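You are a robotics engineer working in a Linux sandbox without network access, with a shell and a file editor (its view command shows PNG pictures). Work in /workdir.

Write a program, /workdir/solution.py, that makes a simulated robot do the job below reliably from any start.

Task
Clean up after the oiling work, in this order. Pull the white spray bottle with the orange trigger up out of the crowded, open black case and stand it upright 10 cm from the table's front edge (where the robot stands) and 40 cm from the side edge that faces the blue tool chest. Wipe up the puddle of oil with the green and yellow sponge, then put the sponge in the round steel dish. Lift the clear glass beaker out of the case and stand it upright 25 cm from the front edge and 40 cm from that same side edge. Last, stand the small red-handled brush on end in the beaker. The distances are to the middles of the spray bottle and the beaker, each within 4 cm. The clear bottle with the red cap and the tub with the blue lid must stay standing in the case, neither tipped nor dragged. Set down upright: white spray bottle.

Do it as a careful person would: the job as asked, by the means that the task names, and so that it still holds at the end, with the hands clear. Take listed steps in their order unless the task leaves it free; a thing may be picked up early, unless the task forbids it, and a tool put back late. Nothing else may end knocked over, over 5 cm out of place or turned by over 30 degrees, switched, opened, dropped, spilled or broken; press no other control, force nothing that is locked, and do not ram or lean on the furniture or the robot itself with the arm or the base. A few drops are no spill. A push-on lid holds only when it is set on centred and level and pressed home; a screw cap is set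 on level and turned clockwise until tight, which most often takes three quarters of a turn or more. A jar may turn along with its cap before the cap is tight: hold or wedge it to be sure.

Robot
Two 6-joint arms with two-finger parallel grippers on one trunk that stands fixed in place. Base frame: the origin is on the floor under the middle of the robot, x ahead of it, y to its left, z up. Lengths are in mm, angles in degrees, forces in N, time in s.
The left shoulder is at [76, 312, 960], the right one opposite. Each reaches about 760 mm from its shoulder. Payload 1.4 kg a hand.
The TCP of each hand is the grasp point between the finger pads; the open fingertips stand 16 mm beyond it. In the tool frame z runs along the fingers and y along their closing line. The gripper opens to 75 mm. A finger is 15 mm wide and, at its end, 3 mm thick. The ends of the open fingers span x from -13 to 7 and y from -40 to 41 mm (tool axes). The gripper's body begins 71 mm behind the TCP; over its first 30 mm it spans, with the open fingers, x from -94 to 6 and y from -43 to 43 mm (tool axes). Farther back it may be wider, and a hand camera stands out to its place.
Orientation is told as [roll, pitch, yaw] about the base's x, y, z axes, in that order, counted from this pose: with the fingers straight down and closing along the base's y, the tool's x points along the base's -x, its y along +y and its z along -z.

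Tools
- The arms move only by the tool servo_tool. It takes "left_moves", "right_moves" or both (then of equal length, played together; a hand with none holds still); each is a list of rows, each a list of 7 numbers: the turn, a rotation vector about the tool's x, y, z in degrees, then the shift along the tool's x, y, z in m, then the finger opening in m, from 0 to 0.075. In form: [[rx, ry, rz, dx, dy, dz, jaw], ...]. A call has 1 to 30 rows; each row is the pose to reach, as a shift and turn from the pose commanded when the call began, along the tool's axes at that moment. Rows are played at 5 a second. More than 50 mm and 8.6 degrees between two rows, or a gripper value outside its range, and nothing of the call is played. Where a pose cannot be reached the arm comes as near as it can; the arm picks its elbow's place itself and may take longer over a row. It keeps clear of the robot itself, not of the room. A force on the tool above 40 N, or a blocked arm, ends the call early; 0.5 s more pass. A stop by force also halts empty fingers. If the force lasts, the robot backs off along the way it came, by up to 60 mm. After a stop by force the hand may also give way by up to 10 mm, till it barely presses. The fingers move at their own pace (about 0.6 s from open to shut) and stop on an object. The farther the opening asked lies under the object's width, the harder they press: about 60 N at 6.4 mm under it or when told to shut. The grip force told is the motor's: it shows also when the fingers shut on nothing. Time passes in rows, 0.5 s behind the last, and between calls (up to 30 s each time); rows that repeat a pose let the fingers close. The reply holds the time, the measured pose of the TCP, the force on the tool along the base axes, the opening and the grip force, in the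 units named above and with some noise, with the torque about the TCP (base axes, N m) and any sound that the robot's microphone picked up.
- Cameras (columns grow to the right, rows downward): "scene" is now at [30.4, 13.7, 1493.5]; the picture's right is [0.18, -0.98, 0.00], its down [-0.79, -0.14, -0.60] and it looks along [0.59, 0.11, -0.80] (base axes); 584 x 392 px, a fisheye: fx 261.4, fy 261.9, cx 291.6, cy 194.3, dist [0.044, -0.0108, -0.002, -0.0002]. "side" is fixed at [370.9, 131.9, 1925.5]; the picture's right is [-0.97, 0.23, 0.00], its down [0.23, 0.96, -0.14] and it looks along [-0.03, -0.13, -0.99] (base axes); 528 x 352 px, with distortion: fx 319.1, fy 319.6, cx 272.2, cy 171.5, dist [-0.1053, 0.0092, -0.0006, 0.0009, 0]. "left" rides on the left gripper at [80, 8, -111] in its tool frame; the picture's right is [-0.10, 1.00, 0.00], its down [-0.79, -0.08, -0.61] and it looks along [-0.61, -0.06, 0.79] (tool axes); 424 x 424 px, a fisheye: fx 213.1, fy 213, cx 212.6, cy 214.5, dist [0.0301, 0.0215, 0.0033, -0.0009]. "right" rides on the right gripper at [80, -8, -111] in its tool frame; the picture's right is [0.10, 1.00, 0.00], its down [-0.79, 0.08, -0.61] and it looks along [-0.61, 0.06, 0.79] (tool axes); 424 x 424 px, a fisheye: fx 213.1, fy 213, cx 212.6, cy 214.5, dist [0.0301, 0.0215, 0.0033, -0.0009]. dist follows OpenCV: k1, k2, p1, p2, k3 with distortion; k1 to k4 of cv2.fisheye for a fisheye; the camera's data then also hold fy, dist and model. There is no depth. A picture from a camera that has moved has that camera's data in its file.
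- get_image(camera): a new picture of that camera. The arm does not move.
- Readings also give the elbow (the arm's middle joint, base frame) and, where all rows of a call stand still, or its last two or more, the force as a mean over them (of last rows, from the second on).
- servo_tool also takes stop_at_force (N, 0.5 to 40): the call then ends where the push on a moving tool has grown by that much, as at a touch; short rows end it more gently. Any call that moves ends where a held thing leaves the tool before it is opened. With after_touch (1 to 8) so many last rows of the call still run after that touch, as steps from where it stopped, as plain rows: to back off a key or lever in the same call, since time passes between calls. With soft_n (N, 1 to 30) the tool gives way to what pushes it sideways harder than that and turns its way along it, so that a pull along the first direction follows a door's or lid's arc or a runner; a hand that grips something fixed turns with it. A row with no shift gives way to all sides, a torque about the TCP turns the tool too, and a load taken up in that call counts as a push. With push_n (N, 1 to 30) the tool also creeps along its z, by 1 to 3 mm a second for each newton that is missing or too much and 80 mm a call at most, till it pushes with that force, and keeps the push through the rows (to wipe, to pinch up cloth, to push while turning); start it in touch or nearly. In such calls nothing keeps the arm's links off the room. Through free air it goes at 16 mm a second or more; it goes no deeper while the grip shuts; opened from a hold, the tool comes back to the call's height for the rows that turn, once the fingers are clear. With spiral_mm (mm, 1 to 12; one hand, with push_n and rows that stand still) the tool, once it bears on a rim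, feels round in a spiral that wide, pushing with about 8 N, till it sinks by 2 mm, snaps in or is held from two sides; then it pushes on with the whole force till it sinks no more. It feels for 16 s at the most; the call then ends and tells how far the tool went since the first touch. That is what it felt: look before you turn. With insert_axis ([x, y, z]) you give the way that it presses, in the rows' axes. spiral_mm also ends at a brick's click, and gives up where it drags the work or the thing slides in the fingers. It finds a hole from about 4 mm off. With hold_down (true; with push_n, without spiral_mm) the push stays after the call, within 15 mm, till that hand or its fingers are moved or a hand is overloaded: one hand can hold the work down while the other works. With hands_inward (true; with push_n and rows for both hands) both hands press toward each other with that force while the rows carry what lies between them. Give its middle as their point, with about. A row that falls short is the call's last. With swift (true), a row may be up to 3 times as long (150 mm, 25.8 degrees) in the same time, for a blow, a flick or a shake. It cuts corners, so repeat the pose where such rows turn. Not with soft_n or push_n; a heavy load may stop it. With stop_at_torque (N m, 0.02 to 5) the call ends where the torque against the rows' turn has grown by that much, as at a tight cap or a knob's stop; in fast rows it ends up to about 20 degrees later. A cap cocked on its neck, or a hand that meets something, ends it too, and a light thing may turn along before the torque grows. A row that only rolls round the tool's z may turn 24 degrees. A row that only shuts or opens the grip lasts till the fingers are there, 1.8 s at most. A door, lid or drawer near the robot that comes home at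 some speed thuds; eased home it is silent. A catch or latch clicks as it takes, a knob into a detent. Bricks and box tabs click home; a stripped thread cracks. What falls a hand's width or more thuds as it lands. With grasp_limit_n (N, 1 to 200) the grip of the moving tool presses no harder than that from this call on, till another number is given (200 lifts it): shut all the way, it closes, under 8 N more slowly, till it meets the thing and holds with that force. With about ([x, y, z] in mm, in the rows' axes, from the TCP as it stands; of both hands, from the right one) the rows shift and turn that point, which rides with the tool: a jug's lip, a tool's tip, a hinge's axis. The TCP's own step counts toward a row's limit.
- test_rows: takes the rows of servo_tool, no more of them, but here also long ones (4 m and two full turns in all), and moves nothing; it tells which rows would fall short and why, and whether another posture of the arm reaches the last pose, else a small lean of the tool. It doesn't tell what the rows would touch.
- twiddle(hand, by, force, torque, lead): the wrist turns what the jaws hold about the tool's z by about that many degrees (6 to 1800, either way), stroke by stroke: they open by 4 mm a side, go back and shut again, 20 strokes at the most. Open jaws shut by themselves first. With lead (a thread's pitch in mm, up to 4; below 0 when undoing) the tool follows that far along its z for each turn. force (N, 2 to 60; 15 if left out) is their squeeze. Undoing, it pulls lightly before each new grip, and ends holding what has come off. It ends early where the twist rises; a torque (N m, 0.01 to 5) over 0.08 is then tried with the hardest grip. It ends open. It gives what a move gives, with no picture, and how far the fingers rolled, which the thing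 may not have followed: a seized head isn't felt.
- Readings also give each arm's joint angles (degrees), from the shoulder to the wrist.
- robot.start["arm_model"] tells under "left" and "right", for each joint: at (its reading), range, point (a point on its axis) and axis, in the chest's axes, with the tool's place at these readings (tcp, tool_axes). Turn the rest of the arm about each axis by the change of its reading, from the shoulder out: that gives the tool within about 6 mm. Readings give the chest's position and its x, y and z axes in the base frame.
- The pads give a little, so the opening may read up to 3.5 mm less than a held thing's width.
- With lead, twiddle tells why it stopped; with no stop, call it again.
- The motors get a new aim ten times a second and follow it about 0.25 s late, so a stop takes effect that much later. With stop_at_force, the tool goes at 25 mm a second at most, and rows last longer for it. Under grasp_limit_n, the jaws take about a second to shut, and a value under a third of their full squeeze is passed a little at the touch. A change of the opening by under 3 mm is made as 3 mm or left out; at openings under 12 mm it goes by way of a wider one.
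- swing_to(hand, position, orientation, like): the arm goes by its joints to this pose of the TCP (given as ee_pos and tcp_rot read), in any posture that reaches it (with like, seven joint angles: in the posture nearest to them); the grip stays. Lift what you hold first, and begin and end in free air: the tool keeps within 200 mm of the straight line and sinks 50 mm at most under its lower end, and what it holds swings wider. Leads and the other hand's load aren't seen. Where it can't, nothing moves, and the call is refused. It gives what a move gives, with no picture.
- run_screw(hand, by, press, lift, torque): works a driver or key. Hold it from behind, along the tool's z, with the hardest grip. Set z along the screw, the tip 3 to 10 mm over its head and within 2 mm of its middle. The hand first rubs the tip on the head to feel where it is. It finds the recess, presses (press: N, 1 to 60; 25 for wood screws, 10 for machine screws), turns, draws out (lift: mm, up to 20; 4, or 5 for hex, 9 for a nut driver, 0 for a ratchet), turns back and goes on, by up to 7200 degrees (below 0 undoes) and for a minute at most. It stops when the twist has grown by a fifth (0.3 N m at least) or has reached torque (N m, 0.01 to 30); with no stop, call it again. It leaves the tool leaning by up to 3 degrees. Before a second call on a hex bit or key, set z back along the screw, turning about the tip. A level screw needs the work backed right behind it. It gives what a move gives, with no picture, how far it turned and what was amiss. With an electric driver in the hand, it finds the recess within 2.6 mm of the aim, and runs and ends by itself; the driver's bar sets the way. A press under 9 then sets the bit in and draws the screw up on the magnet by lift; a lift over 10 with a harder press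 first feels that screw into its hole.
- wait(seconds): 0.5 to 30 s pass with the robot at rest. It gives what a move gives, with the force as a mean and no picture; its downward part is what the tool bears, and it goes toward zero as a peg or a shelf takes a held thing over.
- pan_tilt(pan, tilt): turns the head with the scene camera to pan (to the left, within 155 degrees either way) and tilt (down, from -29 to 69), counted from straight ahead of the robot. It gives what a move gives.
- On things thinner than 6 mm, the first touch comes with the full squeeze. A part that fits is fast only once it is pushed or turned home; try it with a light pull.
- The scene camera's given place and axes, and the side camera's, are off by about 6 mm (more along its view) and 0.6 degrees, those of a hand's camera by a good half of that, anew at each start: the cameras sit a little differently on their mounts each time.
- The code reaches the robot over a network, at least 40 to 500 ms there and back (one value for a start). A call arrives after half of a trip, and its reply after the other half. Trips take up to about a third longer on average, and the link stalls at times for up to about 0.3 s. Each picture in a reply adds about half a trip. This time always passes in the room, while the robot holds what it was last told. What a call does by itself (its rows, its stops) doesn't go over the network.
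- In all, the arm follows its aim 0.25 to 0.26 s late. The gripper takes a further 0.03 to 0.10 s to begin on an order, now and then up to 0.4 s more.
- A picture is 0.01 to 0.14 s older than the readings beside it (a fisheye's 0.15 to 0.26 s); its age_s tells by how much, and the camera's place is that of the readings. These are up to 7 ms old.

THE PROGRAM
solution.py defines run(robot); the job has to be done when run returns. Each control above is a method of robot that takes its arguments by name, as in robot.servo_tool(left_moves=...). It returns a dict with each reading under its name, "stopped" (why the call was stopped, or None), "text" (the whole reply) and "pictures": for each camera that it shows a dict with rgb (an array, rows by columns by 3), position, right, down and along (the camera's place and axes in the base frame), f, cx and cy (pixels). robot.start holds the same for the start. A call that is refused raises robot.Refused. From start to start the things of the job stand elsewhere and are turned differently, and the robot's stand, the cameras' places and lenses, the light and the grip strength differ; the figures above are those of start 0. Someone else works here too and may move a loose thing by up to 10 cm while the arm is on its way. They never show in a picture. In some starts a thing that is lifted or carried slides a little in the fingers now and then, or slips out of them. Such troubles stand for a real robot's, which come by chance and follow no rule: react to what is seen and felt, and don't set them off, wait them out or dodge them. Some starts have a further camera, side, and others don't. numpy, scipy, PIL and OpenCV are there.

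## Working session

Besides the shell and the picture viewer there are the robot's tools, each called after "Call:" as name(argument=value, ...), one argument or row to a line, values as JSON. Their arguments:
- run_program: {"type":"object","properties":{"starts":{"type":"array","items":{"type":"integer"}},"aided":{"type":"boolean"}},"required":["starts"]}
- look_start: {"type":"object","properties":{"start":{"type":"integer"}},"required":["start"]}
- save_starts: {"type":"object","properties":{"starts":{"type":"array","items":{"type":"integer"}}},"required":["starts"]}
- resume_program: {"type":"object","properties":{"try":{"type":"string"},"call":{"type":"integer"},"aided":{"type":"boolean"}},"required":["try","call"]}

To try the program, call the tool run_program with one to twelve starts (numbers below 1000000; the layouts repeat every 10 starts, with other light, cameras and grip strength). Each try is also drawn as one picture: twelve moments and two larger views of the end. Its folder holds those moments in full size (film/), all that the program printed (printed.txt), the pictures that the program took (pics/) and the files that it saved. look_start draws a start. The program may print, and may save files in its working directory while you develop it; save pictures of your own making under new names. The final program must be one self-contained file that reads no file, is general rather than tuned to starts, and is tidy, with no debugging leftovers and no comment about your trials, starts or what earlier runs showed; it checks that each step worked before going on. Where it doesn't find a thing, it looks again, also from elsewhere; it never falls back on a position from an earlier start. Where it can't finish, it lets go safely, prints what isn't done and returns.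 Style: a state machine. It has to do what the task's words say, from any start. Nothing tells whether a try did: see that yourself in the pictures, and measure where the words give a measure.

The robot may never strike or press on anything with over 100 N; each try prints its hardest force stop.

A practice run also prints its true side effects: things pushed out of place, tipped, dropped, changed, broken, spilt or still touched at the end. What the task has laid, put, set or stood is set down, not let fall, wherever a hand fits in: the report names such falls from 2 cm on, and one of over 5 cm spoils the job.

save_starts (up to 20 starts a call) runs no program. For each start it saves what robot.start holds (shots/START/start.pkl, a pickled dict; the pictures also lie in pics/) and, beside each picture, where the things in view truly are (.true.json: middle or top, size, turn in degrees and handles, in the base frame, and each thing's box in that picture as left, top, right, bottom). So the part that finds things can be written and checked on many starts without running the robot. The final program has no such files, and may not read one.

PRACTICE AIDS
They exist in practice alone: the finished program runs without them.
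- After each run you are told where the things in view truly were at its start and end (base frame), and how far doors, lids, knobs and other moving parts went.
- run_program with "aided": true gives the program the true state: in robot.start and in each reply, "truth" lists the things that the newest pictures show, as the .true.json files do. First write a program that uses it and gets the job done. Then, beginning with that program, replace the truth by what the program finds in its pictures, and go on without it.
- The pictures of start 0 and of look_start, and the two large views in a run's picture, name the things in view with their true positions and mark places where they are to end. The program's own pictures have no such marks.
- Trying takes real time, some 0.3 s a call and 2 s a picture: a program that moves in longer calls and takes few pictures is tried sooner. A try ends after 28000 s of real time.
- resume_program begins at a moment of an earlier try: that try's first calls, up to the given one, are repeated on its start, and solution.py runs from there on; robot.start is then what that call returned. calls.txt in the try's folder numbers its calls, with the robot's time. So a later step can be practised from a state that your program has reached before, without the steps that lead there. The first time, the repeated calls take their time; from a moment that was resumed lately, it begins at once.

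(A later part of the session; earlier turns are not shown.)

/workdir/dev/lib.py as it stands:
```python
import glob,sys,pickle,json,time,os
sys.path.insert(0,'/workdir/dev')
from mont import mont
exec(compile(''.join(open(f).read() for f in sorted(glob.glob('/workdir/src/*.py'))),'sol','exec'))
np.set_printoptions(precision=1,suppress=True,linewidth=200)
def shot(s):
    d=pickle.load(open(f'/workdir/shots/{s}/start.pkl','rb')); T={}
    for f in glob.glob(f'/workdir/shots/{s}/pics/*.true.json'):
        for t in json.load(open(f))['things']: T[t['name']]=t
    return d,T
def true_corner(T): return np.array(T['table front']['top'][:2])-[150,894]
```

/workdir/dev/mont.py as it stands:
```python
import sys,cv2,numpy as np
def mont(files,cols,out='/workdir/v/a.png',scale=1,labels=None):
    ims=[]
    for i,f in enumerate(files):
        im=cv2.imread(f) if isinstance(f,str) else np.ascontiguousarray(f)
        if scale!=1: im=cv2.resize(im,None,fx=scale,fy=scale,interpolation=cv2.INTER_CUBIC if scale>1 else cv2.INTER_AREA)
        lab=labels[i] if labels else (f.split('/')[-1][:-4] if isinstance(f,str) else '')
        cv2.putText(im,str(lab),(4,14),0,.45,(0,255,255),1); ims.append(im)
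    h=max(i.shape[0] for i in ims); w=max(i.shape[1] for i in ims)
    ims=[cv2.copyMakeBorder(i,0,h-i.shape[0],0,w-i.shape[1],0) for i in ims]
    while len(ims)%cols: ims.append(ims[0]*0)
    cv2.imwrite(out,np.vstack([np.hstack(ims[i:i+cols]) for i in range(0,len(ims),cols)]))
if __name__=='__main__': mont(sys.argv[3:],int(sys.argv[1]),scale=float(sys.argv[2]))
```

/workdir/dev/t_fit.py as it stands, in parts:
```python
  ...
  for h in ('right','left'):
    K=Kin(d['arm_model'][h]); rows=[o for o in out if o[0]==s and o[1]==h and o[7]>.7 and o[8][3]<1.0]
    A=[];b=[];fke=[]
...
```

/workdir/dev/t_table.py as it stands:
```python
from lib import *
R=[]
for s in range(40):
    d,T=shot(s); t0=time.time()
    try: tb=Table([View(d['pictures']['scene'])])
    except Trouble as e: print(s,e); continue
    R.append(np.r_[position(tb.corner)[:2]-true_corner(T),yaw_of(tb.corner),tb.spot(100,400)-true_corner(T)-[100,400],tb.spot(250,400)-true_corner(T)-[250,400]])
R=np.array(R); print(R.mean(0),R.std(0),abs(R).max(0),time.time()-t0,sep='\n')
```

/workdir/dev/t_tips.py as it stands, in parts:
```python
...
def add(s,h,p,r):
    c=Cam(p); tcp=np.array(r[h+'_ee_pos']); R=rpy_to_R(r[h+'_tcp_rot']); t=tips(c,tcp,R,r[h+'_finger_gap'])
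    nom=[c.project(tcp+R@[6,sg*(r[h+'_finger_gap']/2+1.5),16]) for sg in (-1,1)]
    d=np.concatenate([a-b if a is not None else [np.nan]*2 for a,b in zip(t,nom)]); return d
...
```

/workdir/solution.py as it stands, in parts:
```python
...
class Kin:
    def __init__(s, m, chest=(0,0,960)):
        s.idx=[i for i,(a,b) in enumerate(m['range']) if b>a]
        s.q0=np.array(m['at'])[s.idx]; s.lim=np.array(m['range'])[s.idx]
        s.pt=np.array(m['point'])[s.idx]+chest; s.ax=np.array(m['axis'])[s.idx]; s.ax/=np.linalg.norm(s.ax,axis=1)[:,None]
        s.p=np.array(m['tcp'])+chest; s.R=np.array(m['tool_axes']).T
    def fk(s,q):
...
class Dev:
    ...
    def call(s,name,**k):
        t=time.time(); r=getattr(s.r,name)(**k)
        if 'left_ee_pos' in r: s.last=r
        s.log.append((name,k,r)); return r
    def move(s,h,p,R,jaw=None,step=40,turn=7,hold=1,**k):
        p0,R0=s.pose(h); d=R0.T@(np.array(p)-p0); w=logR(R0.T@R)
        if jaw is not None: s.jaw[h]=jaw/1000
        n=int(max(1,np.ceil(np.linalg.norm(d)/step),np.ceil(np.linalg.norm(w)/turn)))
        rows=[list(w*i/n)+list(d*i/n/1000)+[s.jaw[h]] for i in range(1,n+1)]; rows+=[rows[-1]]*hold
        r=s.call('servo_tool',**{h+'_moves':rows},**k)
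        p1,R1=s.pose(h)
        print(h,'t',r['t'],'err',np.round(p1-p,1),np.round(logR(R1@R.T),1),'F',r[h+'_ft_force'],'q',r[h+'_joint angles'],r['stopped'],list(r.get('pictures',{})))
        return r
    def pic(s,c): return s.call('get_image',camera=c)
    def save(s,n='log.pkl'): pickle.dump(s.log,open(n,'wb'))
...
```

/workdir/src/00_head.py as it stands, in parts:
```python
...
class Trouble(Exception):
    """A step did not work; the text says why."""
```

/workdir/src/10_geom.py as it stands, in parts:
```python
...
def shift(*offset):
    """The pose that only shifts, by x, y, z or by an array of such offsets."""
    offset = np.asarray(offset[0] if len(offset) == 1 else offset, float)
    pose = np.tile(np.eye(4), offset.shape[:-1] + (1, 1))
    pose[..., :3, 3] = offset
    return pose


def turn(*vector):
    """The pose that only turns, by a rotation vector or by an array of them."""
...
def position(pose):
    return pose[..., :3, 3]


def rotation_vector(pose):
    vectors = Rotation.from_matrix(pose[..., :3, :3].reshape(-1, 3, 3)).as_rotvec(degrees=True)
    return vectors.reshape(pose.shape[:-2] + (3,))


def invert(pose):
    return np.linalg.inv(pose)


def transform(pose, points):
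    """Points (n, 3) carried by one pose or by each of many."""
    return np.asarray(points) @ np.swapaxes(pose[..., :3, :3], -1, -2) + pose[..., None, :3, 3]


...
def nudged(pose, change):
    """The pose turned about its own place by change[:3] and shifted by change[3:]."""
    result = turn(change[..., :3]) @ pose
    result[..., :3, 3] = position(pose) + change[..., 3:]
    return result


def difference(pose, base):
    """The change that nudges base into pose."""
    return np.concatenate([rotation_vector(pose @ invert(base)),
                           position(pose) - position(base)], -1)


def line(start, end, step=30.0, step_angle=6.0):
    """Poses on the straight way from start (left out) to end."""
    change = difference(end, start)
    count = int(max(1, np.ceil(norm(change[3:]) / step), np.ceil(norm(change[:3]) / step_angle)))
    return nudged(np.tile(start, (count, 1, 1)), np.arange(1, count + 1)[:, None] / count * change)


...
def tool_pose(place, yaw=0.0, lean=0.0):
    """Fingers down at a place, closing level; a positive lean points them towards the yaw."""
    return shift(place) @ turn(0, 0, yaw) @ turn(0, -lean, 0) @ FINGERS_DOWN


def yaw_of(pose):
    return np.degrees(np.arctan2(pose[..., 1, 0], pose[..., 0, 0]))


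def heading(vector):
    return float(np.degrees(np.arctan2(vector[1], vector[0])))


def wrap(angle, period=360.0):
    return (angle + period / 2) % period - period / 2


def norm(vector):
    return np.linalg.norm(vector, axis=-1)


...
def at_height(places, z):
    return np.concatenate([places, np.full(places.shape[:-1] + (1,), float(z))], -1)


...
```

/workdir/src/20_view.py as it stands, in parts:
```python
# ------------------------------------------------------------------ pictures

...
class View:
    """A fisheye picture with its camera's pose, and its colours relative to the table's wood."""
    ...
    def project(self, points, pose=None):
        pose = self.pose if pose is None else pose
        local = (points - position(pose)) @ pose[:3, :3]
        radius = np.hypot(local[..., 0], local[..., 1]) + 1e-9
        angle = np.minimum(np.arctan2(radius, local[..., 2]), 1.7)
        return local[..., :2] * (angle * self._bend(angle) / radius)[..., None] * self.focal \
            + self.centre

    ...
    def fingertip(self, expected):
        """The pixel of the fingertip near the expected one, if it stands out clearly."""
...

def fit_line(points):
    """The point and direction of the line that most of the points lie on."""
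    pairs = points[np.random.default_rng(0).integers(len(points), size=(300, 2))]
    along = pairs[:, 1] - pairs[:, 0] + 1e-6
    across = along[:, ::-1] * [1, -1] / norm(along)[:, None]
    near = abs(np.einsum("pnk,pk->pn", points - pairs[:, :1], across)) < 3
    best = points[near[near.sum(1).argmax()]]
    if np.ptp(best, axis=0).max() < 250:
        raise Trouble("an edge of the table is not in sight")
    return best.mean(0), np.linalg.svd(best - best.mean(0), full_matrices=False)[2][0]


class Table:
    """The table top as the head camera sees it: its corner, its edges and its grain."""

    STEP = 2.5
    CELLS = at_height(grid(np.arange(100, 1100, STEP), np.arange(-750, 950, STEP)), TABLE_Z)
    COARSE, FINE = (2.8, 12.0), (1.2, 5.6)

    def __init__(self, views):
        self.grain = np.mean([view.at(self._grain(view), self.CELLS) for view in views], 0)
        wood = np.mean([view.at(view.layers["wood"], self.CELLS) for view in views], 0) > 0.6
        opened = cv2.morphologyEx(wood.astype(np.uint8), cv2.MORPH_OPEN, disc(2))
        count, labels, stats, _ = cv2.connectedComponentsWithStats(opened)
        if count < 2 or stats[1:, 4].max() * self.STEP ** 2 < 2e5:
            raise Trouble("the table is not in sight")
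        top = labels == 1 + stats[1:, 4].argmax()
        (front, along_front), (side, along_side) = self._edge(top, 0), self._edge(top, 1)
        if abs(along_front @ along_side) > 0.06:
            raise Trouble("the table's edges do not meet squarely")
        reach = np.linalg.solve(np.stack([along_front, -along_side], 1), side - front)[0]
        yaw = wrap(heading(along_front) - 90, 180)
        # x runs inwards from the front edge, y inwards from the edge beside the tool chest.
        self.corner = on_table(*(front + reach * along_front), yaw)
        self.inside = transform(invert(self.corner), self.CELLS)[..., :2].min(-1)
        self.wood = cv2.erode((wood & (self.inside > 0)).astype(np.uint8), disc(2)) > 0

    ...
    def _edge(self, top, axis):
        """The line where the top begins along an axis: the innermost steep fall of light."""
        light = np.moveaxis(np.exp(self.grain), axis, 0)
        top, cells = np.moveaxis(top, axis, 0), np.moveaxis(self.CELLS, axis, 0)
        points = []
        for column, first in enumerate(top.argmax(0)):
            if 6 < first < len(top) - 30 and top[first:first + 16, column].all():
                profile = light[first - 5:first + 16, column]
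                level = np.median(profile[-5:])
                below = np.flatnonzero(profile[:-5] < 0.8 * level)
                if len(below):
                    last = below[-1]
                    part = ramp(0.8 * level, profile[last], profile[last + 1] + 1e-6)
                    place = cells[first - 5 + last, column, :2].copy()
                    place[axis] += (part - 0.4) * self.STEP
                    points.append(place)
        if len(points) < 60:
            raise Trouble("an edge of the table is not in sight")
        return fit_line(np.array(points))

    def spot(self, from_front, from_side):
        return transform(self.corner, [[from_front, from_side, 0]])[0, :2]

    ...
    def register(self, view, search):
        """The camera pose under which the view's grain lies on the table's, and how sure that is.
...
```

```bash
cd /workdir; python3 - <<'E'
s=open('src/20_view.py').read()
a=s.index("def fit_line(points):"); b=s.index("class Table:")
s=s[:a]+'''def fit_line(points, direction, within):
    """The point and direction of the line, near a direction, that most of the points lie on."""
    best = np.empty((0, 2))
    for angle in np.radians(np.arange(-within, within + 0.1, 0.25) + direction):
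        across = points @ [-np.sin(angle), np.cos(angle)]
        order = np.sort(across)
        counts = np.searchsorted(order, order + 5) - np.arange(len(order))
        if counts.max() > len(best):
            best = points[abs(across - order[counts.argmax()] - 2.5) <= 2.5]
    if len(best) < 60:
        raise Trouble("an edge of the table is not in sight")
    return best.mean(0), np.linalg.svd(best - best.mean(0), full_matrices=False)[2][0]


'''+s[b:]
s=s.replace('''        (front, along_front), (side, along_side) = self._edge(top, 0), self._edge(top, 1)
        if abs(along_front @ along_side) > 0.06:
            raise Trouble("the table's edges do not meet squarely")
        reach = np.linalg.solve(np.stack([along_front, -along_side], 1), side - front)[0]
        yaw = wrap(heading(along_front) - 90, 180)
''','''        front, along_front = fit_line(self._edge(top, 0), 90, 35)
        yaw = wrap(heading(along_front) - 90, 180)
        side, along_side = fit_line(self._edge(top, 1), yaw, 2)
        reach = np.linalg.solve(np.stack([along_front, -along_side], 1), side - front)[0]
''')
s=s.replace('''        self.wood = cv2.erode(''','''        if (top & (self.inside < -20)).sum() > 400:
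            raise Trouble("an edge of the table is hidden")
        self.wood = cv2.erode(''')
s=s.replace('''"""The line where the top begins along an axis: the innermost steep fall of light."""''','''"""The places where the top begins along an axis: the innermost steep fall of light."""''')
s=s.replace("return fit_line(np.array(points))","return np.array(points)")
open('src/20_view.py','w').write(s)
E
cat > src/40_arm.py <<'E'
# ------------------------------------------------------------------ arms

OPEN = 75.0


def skew(vector):
    return np.swapaxes(np.cross(vector[..., None, :], np.eye(3)), -1, -2)


def finger_points(jaw):
    """Points on the outline of both fingers, in tool axes."""
    points = []
    for z, back, thickness in ((16, -7, 3), (8, -14, 4), (0, -21, 6), (-16, -36, 11),
                               (-33, -52, 18), (-50, -76, 30), (-62, -100, 37)):
        for x in np.linspace(back, 6, 2 + (6 - back) // 22):
            points += [(x, side * (jaw / 2 + depth), z) for side in (-1, 1) for depth in (0, thickness)]
    return np.array(points, float)


# The rest of the hand as balls (x, y, z, radius) in tool axes: body, motor, camera and its stalk.
HAND_BALLS = np.array(
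    [(x, y, -75, 13) for x in (-88, -60, -33, -6) for y in (-33, 0, 33)]
    + [(-44, 0, -112, 32), (-44, 0, -150, 36), (85, 0, -116, 24), (25, 0, -118, 12), (52, 0, -118, 12)],
    float)


class Chain:
    """The kinematics of one arm, for many postures at a time."""

    def __init__(self, model, chest):
        moving = [index for index, (low, high) in enumerate(model["range"]) if high > low]
        self.moving = moving
        self.rest = np.array(model["at"], float)[moving]
        self.low, self.high = np.array(model["range"], float)[moving].T
        self.points = transform(chest, np.array(model["point"], float)[moving])
        axes = np.array(model["axis"], float)[moving] @ chest[:3, :3].T
        self.axes = axes / norm(axes)[:, None]
        self.tool = chest @ shift(model["tcp"]) @ turn(rotation_vector(np.array(model["tool_axes"]).T))
        # Below this the elbow is so straight that the hand can no longer be steered well.
        self.low[2] = 20.0

    def forward(self, joints):
        """The tool's pose, and a point and the axis of each joint."""
        angles = np.radians(joints - self.rest)[..., None, None]
        cross = skew(self.axes)
        links = shift(np.zeros(joints.shape + (3,)))
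        links[..., :3, :3] += np.sin(angles) * cross + (1 - np.cos(angles)) * cross @ cross
        links[..., :3, 3] = self.points - (links[..., :3, :3] @ self.points[..., None])[..., 0]
        for index in range(1, 6):
            links[..., index, :, :] = links[..., index - 1, :, :] @ links[..., index, :, :]
        points = (links[..., :3, :3] @ self.points[..., None])[..., 0] + position(links)
        return links[..., 5, :, :] @ self.tool, points, (links[..., :3, :3] @ self.axes[..., None])[..., 0]

    def jacobian(self, joints):
        """The tool's pose, and how a degree at each joint nudges it."""
        pose, points, axes = self.forward(joints)
        swing = np.radians(np.cross(axes, position(pose)[..., None, :] - points))
        return pose, np.swapaxes(np.concatenate([axes, swing], -1), -1, -2)

    def azimuth(self, place):
        """The direction in which a place lies from the shoulder."""
        offset = place[..., :2] - self.points[0, :2]
        return np.degrees(np.arctan2(offset[..., 1], offset[..., 0]))

    def posture(self, azimuth, *others):
        """Joint angles with the arm pointing in a direction."""
        first = np.asarray(azimuth, float) * np.sign(self.axes[0, 2])
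        return np.stack(np.broadcast_arrays(first, *others), -1).astype(float)

    def inverse(self, poses, joints=None):
        """Joint angles for poses, and their least distance from a limit (below 0: out of reach)."""
        if joints is None:
            joints = self.posture(self.azimuth(position(poses @ shift(-44, 0, -166))), 25, 90, 40, 90, 0)
        weights = np.array([3.0, 3.0, 3.0, 1.0, 1.0, 1.0])
        for _ in range(25):
            pose, jacobian = self.jacobian(joints)
            miss = difference(poses, pose) * weights
            if norm(miss).max() < 0.2:
                break
            jacobian = jacobian * weights[:, None]
            square = np.swapaxes(jacobian, -1, -2) @ jacobian + 0.03 * np.eye(6)
            step = np.linalg.solve(square, np.swapaxes(jacobian, -1, -2) @ miss[..., None])[..., 0]
            step *= 25 / np.maximum(abs(step).max(-1, keepdims=True), 25)
            joints = np.clip(joints + step, self.low, self.high)
        return joints, np.where(norm(miss) < 1.0, self.margin(joints), -norm(miss))

    def margin(self, joints):
        return np.minimum(joints - self.low, self.high - joints).min(-1)

    def balls(self, joints):
        """Wrist, forearm and upper arm as balls (x, y, z, radius)."""
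        points = self.forward(joints)[1]
        shoulder, elbow, wrist, swivel = (points[..., index, :] for index in range(1, 5))
        centres = [swivel, (swivel + wrist) / 2, (shoulder + elbow) / 2]
        centres += [elbow + part * (wrist - elbow) for part in np.linspace(0, 1, 6)]
        return at_height(np.stack(centres, -2), 45)


class Calibration:
    """A Kalman filter for how the hand and its camera truly lie against the readings.

    Its state holds an offset for each joint, a nudge of the whole arm and one of the camera.
    """

    PIVOT = np.array([450.0, 0.0, TABLE_Z])

    def __init__(self, chain):
        self.chain = chain
        self.state = np.zeros(18)
        self.spread = np.diag(np.array([1, 1, 1, 3, 3, 3] + [0.7] * 3 + [12] * 3
                                       + [0.3] * 3 + [2.5] * 3) ** 2)
        self.fixes = 0

    def _hand_effect(self, joints):
        pose, jacobian = self.chain.jacobian(joints)
        whole = np.tile(np.eye(6), pose.shape[:-2] + (1, 1))
        whole[..., 3:, :3] = -np.radians(skew(position(pose) - self.PIVOT))
        return np.concatenate([jacobian, whole], -1)

    def error(self, joints):
        """The nudge from the tool's reading to its true pose."""
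        return self._hand_effect(joints) @ self.state[:12]

    def mount(self, state=None):
        """The camera's displacement, in tool axes."""
        return nudged(np.eye(4), (self.state if state is None else state)[12:])

    def _update(self, effect, surprise, noise):
        gain = self.spread @ effect.T @ np.linalg.inv(effect @ self.spread @ effect.T + noise)
        self.state = self.state + gain @ surprise
        self.spread = self.spread - gain @ effect @ self.spread

    def learn_pose(self, joints, expected, seen, uncertainty):
        """Take in that the camera, expected at one pose, was found at another."""
        self.spread[:6, :6] += np.diag([0.06, 0.06, 0.06, 0.15, 0.15, 0.15]) ** 2
        tool = self.chain.forward(joints)[0]
        to_camera = np.eye(6)
        to_camera[3:, :3] = -np.radians(skew(position(expected) - position(tool)))
        effect = to_camera @ np.hstack([self._hand_effect(joints), np.kron(np.eye(2), tool[:3, :3])])
        noise = 4 * uncertainty + np.diag([0.15] * 3 + [0.7] * 3) ** 2
        self._update(effect, difference(seen, expected), noise)
        self.fixes += 1

    def learn_mount(self, view, camera, jaw):
        """Take in where the fingertips show; camera is its nominal pose in tool axes."""
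        for side in (-1, 1):
            tip = np.array([6, side * (jaw / 2 + 1.5), 16])
            expected = view.project(tip, self.mount() @ camera)
            seen = view.fingertip(expected)
            if seen is None:
                continue
            effect = np.stack([view.project(tip, self.mount(self.state + unit) @ camera) - expected
                               for unit in np.eye(18)], 1)
            noise = 1.5 ** 2 * np.eye(2)
            surprise = seen - expected
            if surprise @ np.linalg.solve(effect @ self.spread @ effect.T + noise, surprise) < 11:
                self._update(effect, surprise, noise)


class Link:
    """The robot together with its newest readings."""

    def __init__(self, robot):
        self.robot = robot
        self.readings = robot.start

    def call(self, control, **arguments):
        try:
            reply = getattr(self.robot, control)(**arguments)
        except self.robot.Refused as refusal:
            raise Trouble(f"{control} was refused: {refusal}") from refusal
        if "left_ee_pos" in reply:
            self.readings = reply
        return reply

    def picture(self, camera):
        return View(self.call("get_image", camera=camera)["pictures"][camera])


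class Arm:
    """One arm, moved by true poses."""

    def __init__(self, link, name):
        self.link, self.name = link, name
        start = link.readings
        chest = shift(start["chest position"]) @ turn(rotation_vector(np.array(start["chest axes"]).T))
        self.chain = Chain(start["arm_model"][name], chest)
        self.calibration = Calibration(self.chain)
        self.jaw = OPEN
        outwards = 1 if name == "left" else -1
        self.parked = self.chain.posture(65 * outwards, -10, 90, 70, 90, 0)

    def read(self, what):
        return np.array(self.link.readings[f"{self.name}_{what}"], float)

    @property
    def joints(self):
        return self.read("joint angles")[self.chain.moving]

    @property
    def reading(self):
        angles = Rotation.from_euler("xyz", self.read("tcp_rot"), degrees=True)
        return shift(self.read("ee_pos")) @ turn(angles.as_rotvec(degrees=True)) @ FINGERS_DOWN

    @property
    def pose(self):
        return nudged(self.reading, self.calibration.error(self.joints))

    def pose_at(self, joints):
        return nudged(self.chain.forward(joints)[0], self.calibration.error(joints))

    def as_read(self, poses, joints):
        return nudged(poses, -self.calibration.error(joints))

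    def solve(self, poses):
        """Joint angles for true poses, and their margins."""
        joints = self.chain.inverse(poses)[0]
        return self.chain.inverse(self.as_read(poses, joints), joints)

    def play(self, readings, hold=1, **options):
        """Play poses, given as they are to read, one a row; returns why it stopped, if it did."""
        for first in range(0, len(readings), 24):
            steps = invert(self.reading) @ readings[first:first + 24]
            rows = [[*rotation_vector(step), *position(step) / 1000, self.jaw / 1000] for step in steps]
            rows = np.array(rows + rows[-1:] * hold).round(5).tolist()
            stopped = self.link.call("servo_tool", **{f"{self.name}_moves": rows}, **options)["stopped"]
            if stopped:
                return stopped
        return None

    def follow(self, corners, step=30.0, step_angle=6.0, **options):
        """Go straight from one true pose to the next; returns why it stopped, if it did."""
        ends = [self.pose, *corners]
        poses = np.concatenate([line(start, end, step, step_angle) for start, end in zip(ends, corners)])
        joints, margins = self.solve(poses)
        if margins.min() < -12:
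            raise Trouble(f"the {self.name} arm cannot reach along its way")
        return self.play(self.as_read(poses, joints), **options)

    def sweep(self, postures):
        """Go by the joints from one posture to the next; returns why it stopped, if it did."""
        joints = self.between([self.joints, *postures])
        return self.play(self.chain.forward(joints)[0])

    def between(self, postures):
        """The postures, a row apart, on the way through the given ones."""
        legs = []
        for start, end in zip(postures, postures[1:]):
            poses = self.chain.forward(np.linspace(start, end, 21))[0]
            steps = difference(poses[1:], poses[:-1])
            count = 20 * max(norm(steps[:, 3:]).max() / 38, norm(steps[:, :3]).max() / 7)
            legs.append(np.linspace(start, end, int(count) + 2)[1:])
        return np.concatenate(legs)

    def settle(self, target, tolerance=1.5):
        """Correct what sag and friction have left of the way to a pose."""
        for _ in range(3):
            miss = difference(target, self.pose)
            if norm(miss[3:]) < tolerance and norm(miss[:3]) < 1.0:
                break
            stopped = self.follow([target], step=10)
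            if stopped:
                return stopped
        return None

    def set_jaw(self, jaw, **options):
        self.jaw = jaw
        return self.play(self.reading[None], hold=4, **options)

    def look(self, table):
        """A picture from the hand, posed by the wood grain or else by the calibration."""
        view = self.link.picture(self.name)
        calibration = self.calibration
        camera = invert(self.reading) @ view.pose
        view.pose = self.pose @ calibration.mount() @ camera
        gap = float(self.read("finger_gap"))
        if gap > self.jaw - 2 and self.jaw > 30:
            calibration.learn_mount(view, camera, gap)
        view.pose = self.pose @ calibration.mount() @ camera
        found = table.register(view, search=False) if calibration.fixes else None
        found = found or table.register(view, search=True)
        if found:
            calibration.learn_pose(self.joints, view.pose, *found)
        view.pose = self.pose @ calibration.mount() @ camera
        view.registered = found is not None
        return view


E
cat > dev/wrap.py <<'E'


# ---- development wrapper
import pickle as _pickle, sys as _sys, traceback as _tb
class _Rec:
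    def __init__(s,r): s._r=r; s.start=r.start; s.Refused=r.Refused; s.log=[('start',{},r.start)]
    def __getattr__(s,n):
        f=getattr(s._r,n)
        def g(**k):
            r=f(**k); s.log.append((n,k,r)); return r
        return g
_NOTES=[]; _REC=None
def note(*a):
    with open('debug.txt','a') as f, np.printoptions(precision=1,suppress=True,linewidth=220):
        print(len(_REC.log)-1,*a,file=f)
def keep(kind,**k): _NOTES.append((len(_REC.log)-1,kind,k))
_run=run
def run(robot):
    global _REC
    _REC=_Rec(robot)
    try: _run(_REC)
    finally:
        _pickle.dump(_REC.log,open('log.pkl','wb')); _pickle.dump(_NOTES,open('notes.pkl','wb'))
E
cat > dev/e4.py <<'E'
def run(robot):
    link=Link(robot); L=Arm(link,'left'); R=Arm(link,'right')
    link.call('pan_tilt',pan=0,tilt=58)
    for a in (L,R):
        p=a.pose; z=position(p)[2]
        a.follow([tool_pose([*position(p)[:2],max(z+40,1000)],0,20)]); a.sweep([a.parked]); note(a.name,a.joints)
    views=[link.picture('scene') for _ in range(2)]
    tb=Table(views); note('corner',position(tb.corner),yaw_of(tb.corner))
    def look(a,x,y,z,yaw,lean,direct=False):
        T=tool_pose([*tb.spot(x,y),z],yaw,lean); q,m=a.solve(T)
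        if m<1: note('unreachable',x,y,z,m); return
        st=a.follow([T]) if direct else a.sweep([q])
        e0=difference(a.pose,T); a.settle(T); e1=difference(a.pose,T); before=a.pose
        v=a.look(tb); keep('view',hand=a.name,pose=v.pose,tool=a.pose)
        note(a.name,st,'e0',e0,'e1',e1,'jump',difference(a.pose,before),v.registered,np.array(v.match)*[100,10,.001])
    look(R,150,100,1000,0,10); look(R,180,150,900,10,10); look(R,330,120,900,10,25); look(R,200,420,900,60,50)
    look(R,150,100,1000,0,10); R.sweep([R.parked])
    look(L,30,640,1090,0,25); look(L,130,600,1070,0,20); look(L,100,590,1020,-90,15); look(L,100,590,1070,0,20); look(L,230,500,1050,-20,25); look(L,250,500,960,-20,25,True); look(L,230,500,1050,-20,25,True)
    look(L,0,560,1090,0,30); look(L,-10,600,960,0,50,True)
    note(L.calibration.state,R.calibration.state)
E
cat > build.sh <<'E'
#!/bin/bash
# build.sh [extra files]: concatenates src/*.py and the extras into solution.py
cd /workdir; cat src/*.py "$@" > solution.py; python3 -m py_compile solution.py && wc -l solution.py
E
chmod +x build.sh; ./build.sh dev/e4.py dev/wrap.py; cd dev; python3 t_table.py | tail -12; python3 - <<'E'
from lib import *
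d,T=shot(0); 
class R: start=d; Refused=Exception
l=Link(R); 
for n in ('left','right'):
    a=Arm(l,n); print(difference(a.pose_at(a.joints),a.pose), position(a.pose_at(a.parked)))
    P=np.array([tool_pose([x,y,800],yaw,20) for x in range(300,700,40) for y in range(-400,400,40) for yaw in (-60,0,60)]); t=time.time(); q,m=a.solve(P); print(len(P),time.time()-t,(m>0).mean())
E
```

```text
720 solution.py
30 an edge of the table is not in sight
32 an edge of the table is not in sight
33 an edge of the table is hidden
34 an edge of the table is not in sight
35 an edge of the table is not in sight
36 an edge of the table is not in sight
37 an edge of the table is not in sight
38 an edge of the table is not in sight
[ 2.4  6.2 -0.   2.7  6.1  2.7  6. ]
[10.4  8.9  0.2 10.5  9.1 10.5  9.5]
[22.3 24.3  0.3 20.7 24.7 20.7 25.3]
0.09375119209289551
[ 0.  -0.1  0.   0.1  0.4 -0. ] [ 181.4  560.3 1091.5]
600 0.13257718086242676 0.45166666666666666
[ 0.  -0.   0.   0.3  0.3 -0.2] [ 181.4 -560.1 1091.5]
600 0.1294536590576172 0.49333333333333335
```

Call:
run_program(
  starts=[11,23,8,37],
  aided=true,
)

```text
start 11: the program ran to its end; ended at 89 s after 61 calls; force stops 0; side effects: sponge was laid on the spill, not wiped over it; picture: runs/006_start11/film.png
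truly, at the start (base frame, mm): degreaser bottle middle [350.0, 243.0, 855.0], turned -90.0 degrees; table front top [400.0, 534.0, 740.0], turned -90.0 degrees; white spirit bottle middle [427.0, 305.0, 864.0], turned -90.0 degrees; grease tub middle [353.0, 338.0, 766.0], turned -90.0 degrees; sponge middle [406.0, -257.0, 756.0]; parts dish middle [640.0, -282.0, 761.0], turned -103.0 degrees; measuring beaker middle [426.0, 192.0, 790.0], turned -90.0 degrees; grease brush middle [506.0, -118.0, 746.0], turned 7.0 degrees; degreaser bottle trigger middle [350.0, 274.0, 923.0], turned to -0.0 degrees (shut 0.0, open 20.0); lid middle [427.0, 305.0, 978.0], turned -90.0 degrees; zip case middle [390.0, 260.0, 754.0], turned 0.0 degrees; grease lid middle [353.0, 338.0, 788.0], turned -90.0 degrees; zip slider middle [293.0, 365.0, 765.0], slid to 197.0 (shut 0.0, open 197.0); case lid middle [572.0, 260.0, 774.0], turned to 170.0 degrees (shut 0.0, open 170.0)
truly, at the end (base frame, mm): degreaser bottle middle [350.0, 243.0, 855.0], turned -90.0 degrees; table front top [400.0, 534.0, 740.0], turned -90.0 degrees; white spirit bottle middle [427.0, 305.0, 864.0], turned -90.0 degrees; grease tub middle [353.0, 338.0, 766.0], turned -90.0 degrees; sponge middle [406.0, -257.0, 756.0]; parts dish middle [640.0, -282.0, 761.0], turned -103.0 degrees; measuring beaker middle [426.0, 192.0, 790.0], turned -90.0 degrees; grease brush middle [506.0, -118.0, 746.0], turned 7.0 degrees; degreaser bottle trigger middle [350.0, 274.0, 923.0], turned to -0.0 degrees (shut 0.0, open 20.0); lid middle [427.0, 305.0, 978.0], turned -90.0 degrees; grease lid middle [353.0, 338.0, 788.0], turned -90.0 degrees; zip slider middle [293.0, 365.0, 765.0], slid to 197.0 (shut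 0.0, open 197.0); zip case middle [390.0, 260.0, 754.0], turned 0.0 degrees; case lid middle [572.0, 260.0, 774.0], turned to 170.0 degrees (shut 0.0, open 170.0)
truly, parts that move: degreaser bottle trigger turns from 0 (shut) to 20 (open) degrees: -0 at the start, -0 to -0 on the way, -0 at the end; zip slider slides from 0 (shut) to 197 (open) mm: 197 at the start, 197 to 197 on the way, 197 at the end; case lid turns from 0 (shut) to 170 (open) degrees: 170 at the start, 170 to 170 on the way, 170 at the end; cut-off lever turns from 0 (shut) to 26 (open) degrees: -0 at the start, -0 to -0 on the way, -0 at the end; parts scale tare button slides from 0 (shut) to 2 (open) mm: -0 at the start, -0 to -0 on the way, -0 at the end

start 23: the program ran to its end; ended at 79 s after 61 calls; force stops 0; side effects: sponge was laid on the spill, not wiped over it; picture: runs/006_start23/film.png
truly, at the start (base frame, mm): degreaser bottle middle [350.0, 243.0, 855.0], turned -90.0 degrees; table front top [400.0, 534.0, 740.0], turned -90.0 degrees; white spirit bottle middle [427.0, 305.0, 864.0], turned -90.0 degrees; grease tub middle [353.0, 338.0, 766.0], turned -90.0 degrees; sponge middle [362.0, -302.0, 756.0]; parts dish middle [554.0, -263.0, 761.0], turned 174.0 degrees; measuring beaker middle [434.0, 215.0, 790.0], turned 176.0 degrees; grease brush middle [507.0, -74.0, 746.0], turned 158.0 degrees; degreaser bottle trigger middle [350.0, 274.0, 923.0], turned to -0.0 degrees (shut 0.0, open 20.0); lid middle [427.0, 305.0, 978.0], turned -90.0 degrees; grease lid middle [353.0, 338.0, 788.0], turned -90.0 degrees; zip case middle [390.0, 260.0, 754.0], turned 0.0 degrees; zip slider middle [293.0, 365.0, 765.0], slid to 197.0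 (shut 0.0, open 197.0); case lid middle [572.0, 260.0, 774.0], turned to 170.0 degrees (shut 0.0, open 170.0)
truly, at the end (base frame, mm): degreaser bottle middle [350.0, 243.0, 855.0], turned -90.0 degrees; table front top [400.0, 534.0, 740.0], turned -90.0 degrees; white spirit bottle middle [427.0, 305.0, 864.0], turned -90.0 degrees; grease tub middle [353.0, 338.0, 766.0], turned -90.0 degrees; sponge middle [362.0, -302.0, 756.0]; parts dish middle [554.0, -263.0, 761.0], turned 174.0 degrees; measuring beaker middle [434.0, 215.0, 790.0], turned 176.0 degrees; grease brush middle [507.0, -74.0, 746.0], turned 158.0 degrees; degreaser bottle trigger middle [350.0, 274.0, 923.0], turned to -0.0 degrees (shut 0.0, open 20.0); lid middle [427.0, 305.0, 978.0], turned -90.0 degrees; grease lid middle [353.0, 338.0, 788.0], turned -90.0 degrees; zip slider middle [293.0, 365.0, 765.0], slid to 197.0 (shut 0.0, open 197.0); zip case middle [390.0, 260.0, 754.0], turned 0.0 degrees; case lid middle [572.0, 260.0, 774.0], turned to 170.0 degrees (shut 0.0, open 170.0)
truly, parts that move: degreaser bottle trigger turns from 0 (shut) to 20 (open) degrees: -0 at the start, -0 to -0 on the way, -0 at the end; zip slider slides from 0 (shut) to 197 (open) mm: 197 at the start, 197 to 197 on the way, 197 at the end; case lid turns from 0 (shut) to 170 (open) degrees: 170 at the start, 170 to 170 on the way, 170 at the end; cut-off lever turns from 0 (shut) to 26 (open) degrees: -0 at the start, -0 to -0 on the way, -0 at the end

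start 8: the program ran to its end; ended at 72 s after 50 calls; force stops 0; side effects: sponge was laid on the spill, not wiped over it; picture: runs/006_start8/film.png
truly, at the start (base frame, mm): degreaser bottle middle [400.0, 243.0, 855.0], turned -90.0 degrees; table front top [450.0, 534.0, 740.0], turned -90.0 degrees; white spirit bottle middle [477.0, 305.0, 864.0], turned -90.0 degrees; grease tub middle [403.0, 338.0, 766.0], turned -90.0 degrees; sponge middle [339.0, -263.0, 756.0]; parts dish middle [702.0, -284.0, 761.0], turned -176.0 degrees; measuring beaker middle [476.0, 192.0, 790.0], turned -90.0 degrees; grease brush middle [549.0, -159.0, 746.0], turned -96.0 degrees; degreaser bottle trigger middle [400.0, 274.0, 923.0], turned to -0.0 degrees (shut 0.0, open 20.0); lid middle [477.0, 305.0, 978.0], turned -90.0 degrees; zip slider middle [343.0, 365.0, 765.0], slid to 197.0 (shut 0.0, open 197.0); grease lid middle [403.0, 338.0, 788.0], turned -90.0 degrees; zip case middle [440.0, 260.0, 754.0], turned 0.0 degrees
truly, at the end (base frame, mm): degreaser bottle middle [400.0, 243.0, 855.0], turned -90.0 degrees; table front top [450.0, 534.0, 740.0], turned -90.0 degrees; white spirit bottle middle [477.0, 305.0, 864.0], turned -90.0 degrees; grease tub middle [403.0, 338.0, 766.0], turned -90.0 degrees; sponge middle [339.0, -263.0, 756.0]; parts dish middle [702.0, -284.0, 761.0], turned -176.0 degrees; measuring beaker middle [476.0, 192.0, 790.0], turned -90.0 degrees; grease brush middle [549.0, -159.0, 746.0], turned -96.0 degrees; degreaser bottle trigger middle [400.0, 274.0, 923.0], turned to -0.0 degrees (shut 0.0, open 20.0); lid middle [477.0, 305.0, 978.0], turned -90.0 degrees; grease lid middle [403.0, 338.0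, 788.0], turned -90.0 degrees; zip slider middle [343.0, 365.0, 765.0], slid to 197.0 (shut 0.0, open 197.0); zip case middle [440.0, 260.0, 754.0], turned 0.0 degrees; case lid middle [622.0, 260.0, 774.0], turned to 170.0 degrees (shut 0.0, open 170.0)
truly, parts that move: degreaser bottle trigger turns from 0 (shut) to 20 (open) degrees: -0 at the start, -0 to -0 on the way, -0 at the end; zip slider slides from 0 (shut) to 197 (open) mm: 197 at the start, 197 to 197 on the way, 197 at the end; cut-off lever turns from 0 (shut) to 26 (open) degrees: -0 at the start, -0 to -0 on the way, -0 at the end; case lid turns from 0 (shut) to 170 (open) degrees: 170 at the start, 170 to 170 on the way, 170 at the end

start 37: the program ran to its end; ended at 48 s after 33 calls; force stops 0; side effects: sponge was laid on the spill, not wiped over it; picture: runs/006_start37/film.png
truly, at the start (base frame, mm): degreaser bottle middle [450.0, 243.0, 855.0], turned -90.0 degrees; table front top [500.0, 534.0, 740.0], turned -90.0 degrees; white spirit bottle middle [527.0, 305.0, 864.0], turned -90.0 degrees; grease tub middle [453.0, 338.0, 766.0], turned -90.0 degrees; sponge middle [484.0, -319.0, 756.0]; parts dish middle [654.0, -268.0, 761.0], turned 106.0 degrees; measuring beaker middle [526.0, 192.0, 790.0], turned -90.0 degrees; grease brush middle [596.0, -112.0, 746.0], turned -157.0 degrees; degreaser bottle trigger middle [450.0, 274.0, 923.0], turned to -0.0 degrees (shut 0.0, open 20.0); lid middle [527.0, 305.0, 978.0], turned -90.0 degrees; zip slider middle [393.0, 365.0, 765.0], slid to 197.0 (shut 0.0, open 197.0); grease lid middle [453.0, 338.0, 788.0], turned -90.0 degrees; zip case middle [490.0, 260.0, 754.0], turned 0.0 degrees
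truly, at the end (base frame, mm): degreaser bottle middle [450.0, 243.0, 855.0], turned -90.0 degrees; table front top [500.0, 534.0, 740.0], turned -90.0 degrees; white spirit bottle middle [527.0, 305.0, 864.0], turned -90.0 degrees; grease tub middle [453.0, 338.0, 766.0], turned -90.0 degrees; sponge middle [484.0, -319.0, 756.0]; parts dish middle [654.0, -268.0, 761.0], turned 106.0 degrees; measuring beaker middle [526.0, 192.0, 790.0], turned -90.0 degrees; grease brush middle [596.0, -112.0, 746.0], turned -157.0 degrees; degreaser bottle trigger middle [450.0, 274.0, 923.0], turned to -0.0 degrees (shut 0.0, open 20.0); lid middle [527.0, 305.0, 978.0], turned -90.0 degrees; grease lid middle [453.0, 338.0, 788.0], turned -90.0 degrees; zip slider middle [393.0, 365.0, 765.0], slid to 197.0 (shut 0.0, open 197.0); zip case middle [490.0, 260.0, 754.0], turned 0.0 degrees; case lid middle [672.0, 260.0, 774.0], turned to 170.0 degrees (shut 0.0, open 170.0)
truly, parts that move: degreaser bottle trigger turns from 0 (shut) to 20 (open) degrees: -0 at the start, -0 to -0 on the way, -0 at the end; zip slider slides from 0 (shut) to 197 (open) mm: 197 at the start, 197 to 197 on the way, 197 at the end; cut-off lever turns from 0 (shut) to 26 (open) degrees: -0 at the start, -0 to -0 on the way, -0 at the end; case lid turns from 0 (shut) to 170 (open) degrees: 170 at the start, 170 to 170 on the way, 170 at the end
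```

```bash
cd /workdir; cat runs/006_start11/debug.txt | sed 's/  */ /g' | cut -c1-190; grep -h -e unreach -e False runs/006_start{23,8,37}/debug.txt | cut -c1-200; cat >> dev/lib.py <<'E'
def load(run):
    log=pickle.load(open(f'/workdir/runs/{run}/log.pkl','rb')); notes=pickle.load(open(f'/workdir/runs/{run}/notes.pkl','rb')); return log,notes
def views_of(run):
    log,notes=load(run); poses={i:k['pose'] for i,kind,k in notes if kind=='view'}; out=[]
    for i,(n,k,r) in enumerate(log):
        if n=='get_image':
            v=View(r['pictures'][k['camera']]); v.name=k['camera']; v.index=i; v.truth={t['name']:t for t in r.get('truth',[])}
            if i in poses: v.pose=poses[i]
            out.append(v)
    return out
def bgr(v): return v.rgb.astype(np.uint8)[...,::-1].copy()
def rect(v,origin,ex,ey,xs,ys,gamma=1,line=20):
    P=origin+xs[None,:,None]*np.array(ex)+ys[:,None,None]*np.array(ey)
    im=cv2.remap(v.rgb,v.project(P).astype(np.float32),None,cv2.INTER_CUBIC); im=(255*(np.clip(im,0,255)/255)**gamma).astype(np.uint8)[...,::-1].copy()
    if line:
      for a,ax in ((xs,0),(ys,1)):
        for val in range(int(np.ceil(a.min()/line))*line,int(a.max())+1,line):
            k=int(np.argmin(abs(a-val))); sl=im[::3,k] if ax==0 else im[k,::3]; sl[:]=(0,0,255) if val==0 else (255,200,0)
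    return im
E
cd dev; python3 - <<'E'
from lib import *
V=views_of('006_start11'); tb=Table(V[:2]); T=shot(11)[1]; off=position(tb.corner)[:2]-true_corner(T); print(off,len(V))
c=np.r_[T['degreaser bottle']['centre'][:2]+off,740]
s=.5
A=rect(V[-1],c,[0,1,0],[0,0,1],np.arange(-80,80,s),np.arange(250,-10,-s),.8)
B=rect(V[-2],c,[0,1,0],[0,0,1],np.arange(-80,80,s),np.arange(250,-10,-s),.8)
C=rect(V[9],c+[0,0,226],[0,1,0],[1,0,0],np.arange(-80,80,s),np.arange(-130,130,s),.8)
b=np.r_[T['measuring beaker']['centre'][:2]+off,740]
D=rect(V[12],b+[0,0,98],[0,1,0],[1,0,0],np.arange(-80,80,s),np.arange(-130,130,s),.6)
E=rect(V[5],b,[-.87,.5,0],[0,0,1],np.arange(-80,80,s),np.arange(250,-10,-s),.6)
mont([A,B,C,D,E],5)
E
```

```text
3 left [-65.4 -10. 90.1 70.2 89.8 0.1]
5 right [-65.5 -9.9 90.6 69.6 89.5 0. ]
7 corner [ 257.2 -360.6 740. ] 0.313109779233514
11 right None e0 [ 0. -0.8 0.4 -0.6 3.2 2.9] e1 [ 0. 0. -0.2 -0. -1. 0.4] jump [ 2.6 3. 0.3 3. -1.6 3.2] True [86.1 0.7 40.2]
14 right None e0 [ 0.4 -0.1 -0.6 1.7 -2.4 0.9] e1 [-0.1 0.1 0.1 -0.4 0.3 -0.6] jump [-0.3 0.1 -0.2 2.5 -2.3 -1. ] True [85. 1.2 23.4]
17 right None e0 [-0.8 0.6 0.3 -4.3 1.7 -3.2] e1 [-0. -0.1 0.2 0. -0.1 -0.4] jump [ 0. 0.4 0.1 -0.2 1.9 -2.4] True [78.4 0.9 21.9]
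21 right None e0 [-0.7 0.8 -0.3 4.2 -1.5 -9.7] e1 [-0.1 -0.2 0.2 -0.7 -0.4 0.8] jump [-0.9 -0.3 -0.2 4.7 -3.4 -4.5] True [86.7 2.5 7.2]
24 right None e0 [ 0.7 0.5 0.9 -1.8 2.1 -5.3] e1 [ 0.3 -0.1 0. -0.3 -0.4 0.5] jump [ 0.3 -0.2 0.1 0.8 1.5 0.2] True [86.3 0.9 40.8]
27 left None e0 [ 0.3 -0.6 -0.7 0.1 -0.6 1.1] e1 [ 0.3 -0.6 -0.7 0.1 -0.6 1.1] jump [-0.2 -4.1 0.3 -2.5 1.4 12.8] True [84.8 0.4 74.8]
32 left None e0 [-0. 1.1 0.4 -6.3 3.7 -3.8] e1 [ 0.1 0. 0.2 1.4 -0.4 -1.6] jump [-0.1 0.1 -0.1 1.4 0.9 -1.9] True [86.9 0.4 66.6]
35 left None e0 [ 0.7 -0.3 0.3 1.5 1.9 -0.6] e1 [ 0.1 -0. 0.1 0.2 -0.2 -0.6] jump [ 0.4 0.1 0.1 3. 0.2 -0.7] True [72.5 0.7 34.2]
38 left None e0 [-0.5 1.1 -0.7 -2.5 -1.2 -3.7] e1 [-0.2 0. 0. -0.1 -0.3 0.1] jump [-0. 0. -0.1 -0.2 -0.2 -0.7] True [86.9 0.2 69.3]
43 left None e0 [ 0.4 -1.2 0.8 -1.3 4.1 9.4] e1 [ 0.1 0.6 -0.2 0.2 -0.3 -3.4] jump [ 0.1 0.1 -0. 0.4 0.3 -1.8] True [87.7 0.7 49.5]
48 left None e0 [ 0.1 0.1 0.1 0.5 -3. 1. ] e1 [-0. -0. -0. 0.2 0.3 -0.1] jump [ 0.1 0.2 -0.2 -1.4 -0.6 -1.1] True [86.2 0.4 39.5]
51 left None e0 [-0.8 -2. -0. -0.7 2.3 14.2] e1 [-0.3 -0. 0.1 -0.9 -0. 0.2] jump [-0. -0.1 0.1 0.9 0.4 0.3] True [88.3 0.9 50. ]
56 left None e0 [ 0.2 0.5 -0. 3.5 -3.7 -2.2] e1 [ 0.3 0.4 0.1 -0.6 0.4 -1.8] jump [-0.1 -0.1 -0. -1.1 -1.5 0.6] True [84.9 0.4 68.8]
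61 left None e0 [-0.3 3.3 0. 4.2 -8.4 28.3] e1 [-0.3 3.4 -0.1 4.1 -8.3 28.1] jump [-0.2 0.1 0. -0.7 -0. -1.3] True [84.5 0.4 23.4]
61 [-0.5 0.2 -0.8 -2.9 -0.1 -0.6 0.2 -0.4 0.4 -9.6 1.9 3.3 0.5 -0. -0.1 0.7 -1.8 -5.3] [-1. 0.4 0.6 3.1 -3.4 -0.7 -0.3 -1. 0. 24.8 -3.6 3.8 -0.2 -0.2 0. 1.4 -1.2 -3.5]
15 unreachable 330 120 900 -22.54520907317438
37 unreachable 230 500 1050 -46.730179893613396
41 unreachable 230 500 1050 -52.06131236257892
7 unreachable 150 100 1000 -36.885495636795824
10 unreachable 330 120 900 -280.4843186166116
22 unreachable 130 600 1070 0.853910056722242
22 unreachable 100 590 1020 -10.68337724362402
25 unreachable 230 500 1050 -200.3997584124263
25 unreachable 250 500 960 -161.280293845678
25 unreachable 230 500 1050 -200.3997584124263
[ 7.2 -0.6] 16
```

View /workdir/v/a.png

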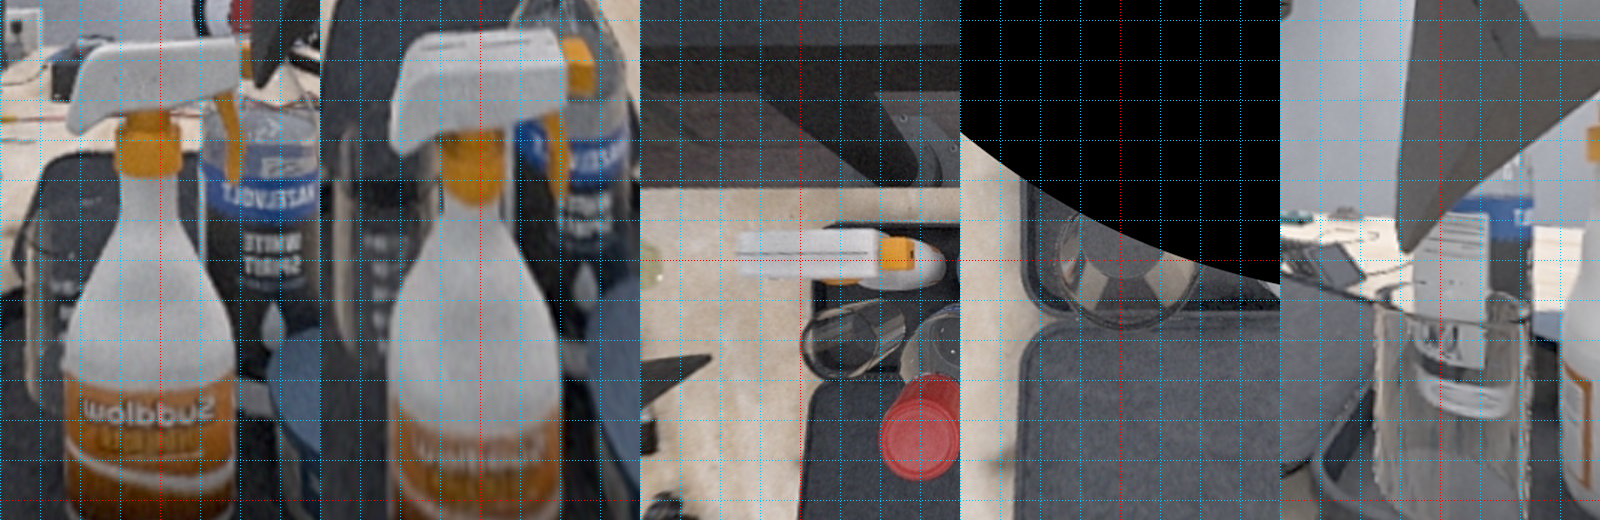

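```bash
cd /workdir/dev; python3 - <<'E'
from lib import *
log,_=load('006_start11'); print([ (r['left_joint angles'], r['text'][-200:]) for n,k,r in log[-2:-1]])
V=views_of('006_start11'); tb=Table(V[:2]); T=shot(11)[1]; off=position(tb.corner)[:2]-true_corner(T)
def fr(name,z,yaw=None):
    t=T[name]; a=np.radians(t.get('yaw',0) if yaw is None else yaw); return np.r_[t['centre'][:2]+off,740+z],[np.cos(a),np.sin(a),0],[-np.sin(a),np.cos(a),0]
s=.5; xs=np.arange(-100,100,s); ys=np.arange(-100,100,s)
L=[rect(V[3],*fr('sponge',31,34),xs,ys),rect(V[4],*fr('grease brush',9),xs,ys),rect(V[4],*fr('parts dish',42,0),xs,ys),rect(V[0],*fr('parts dish',42,0),xs,ys)]
L+=[rect(V[8],*fr('zip case',28,0),xs*2+80,ys*2,.6,40),rect(V[0],*fr('zip case',28,0),xs*2+80,ys*2,.6,40),rect(V[2],*fr('sponge',31,34),xs,ys),rect(V[11],*fr('measuring beaker',98,0),xs,ys,.6,0)]
mont(L,4)
E
```

```text
[([31.4, -46.0, 0.0, 140.8, 46.8, 111.2, 23.2], ".1, 1220.0]\nleft joints allow a turn about the tool's z of: [0.0, -100.0]\nchest position: [0.0, -0.0, 960.0]\nchest axes: [[1.0, 0.0, 0.0], [0.0, 1.0, 0.0], [0.0, 0.0, 1.0]]\nhead pan, tilt: [0.0, 58.1]")]
```

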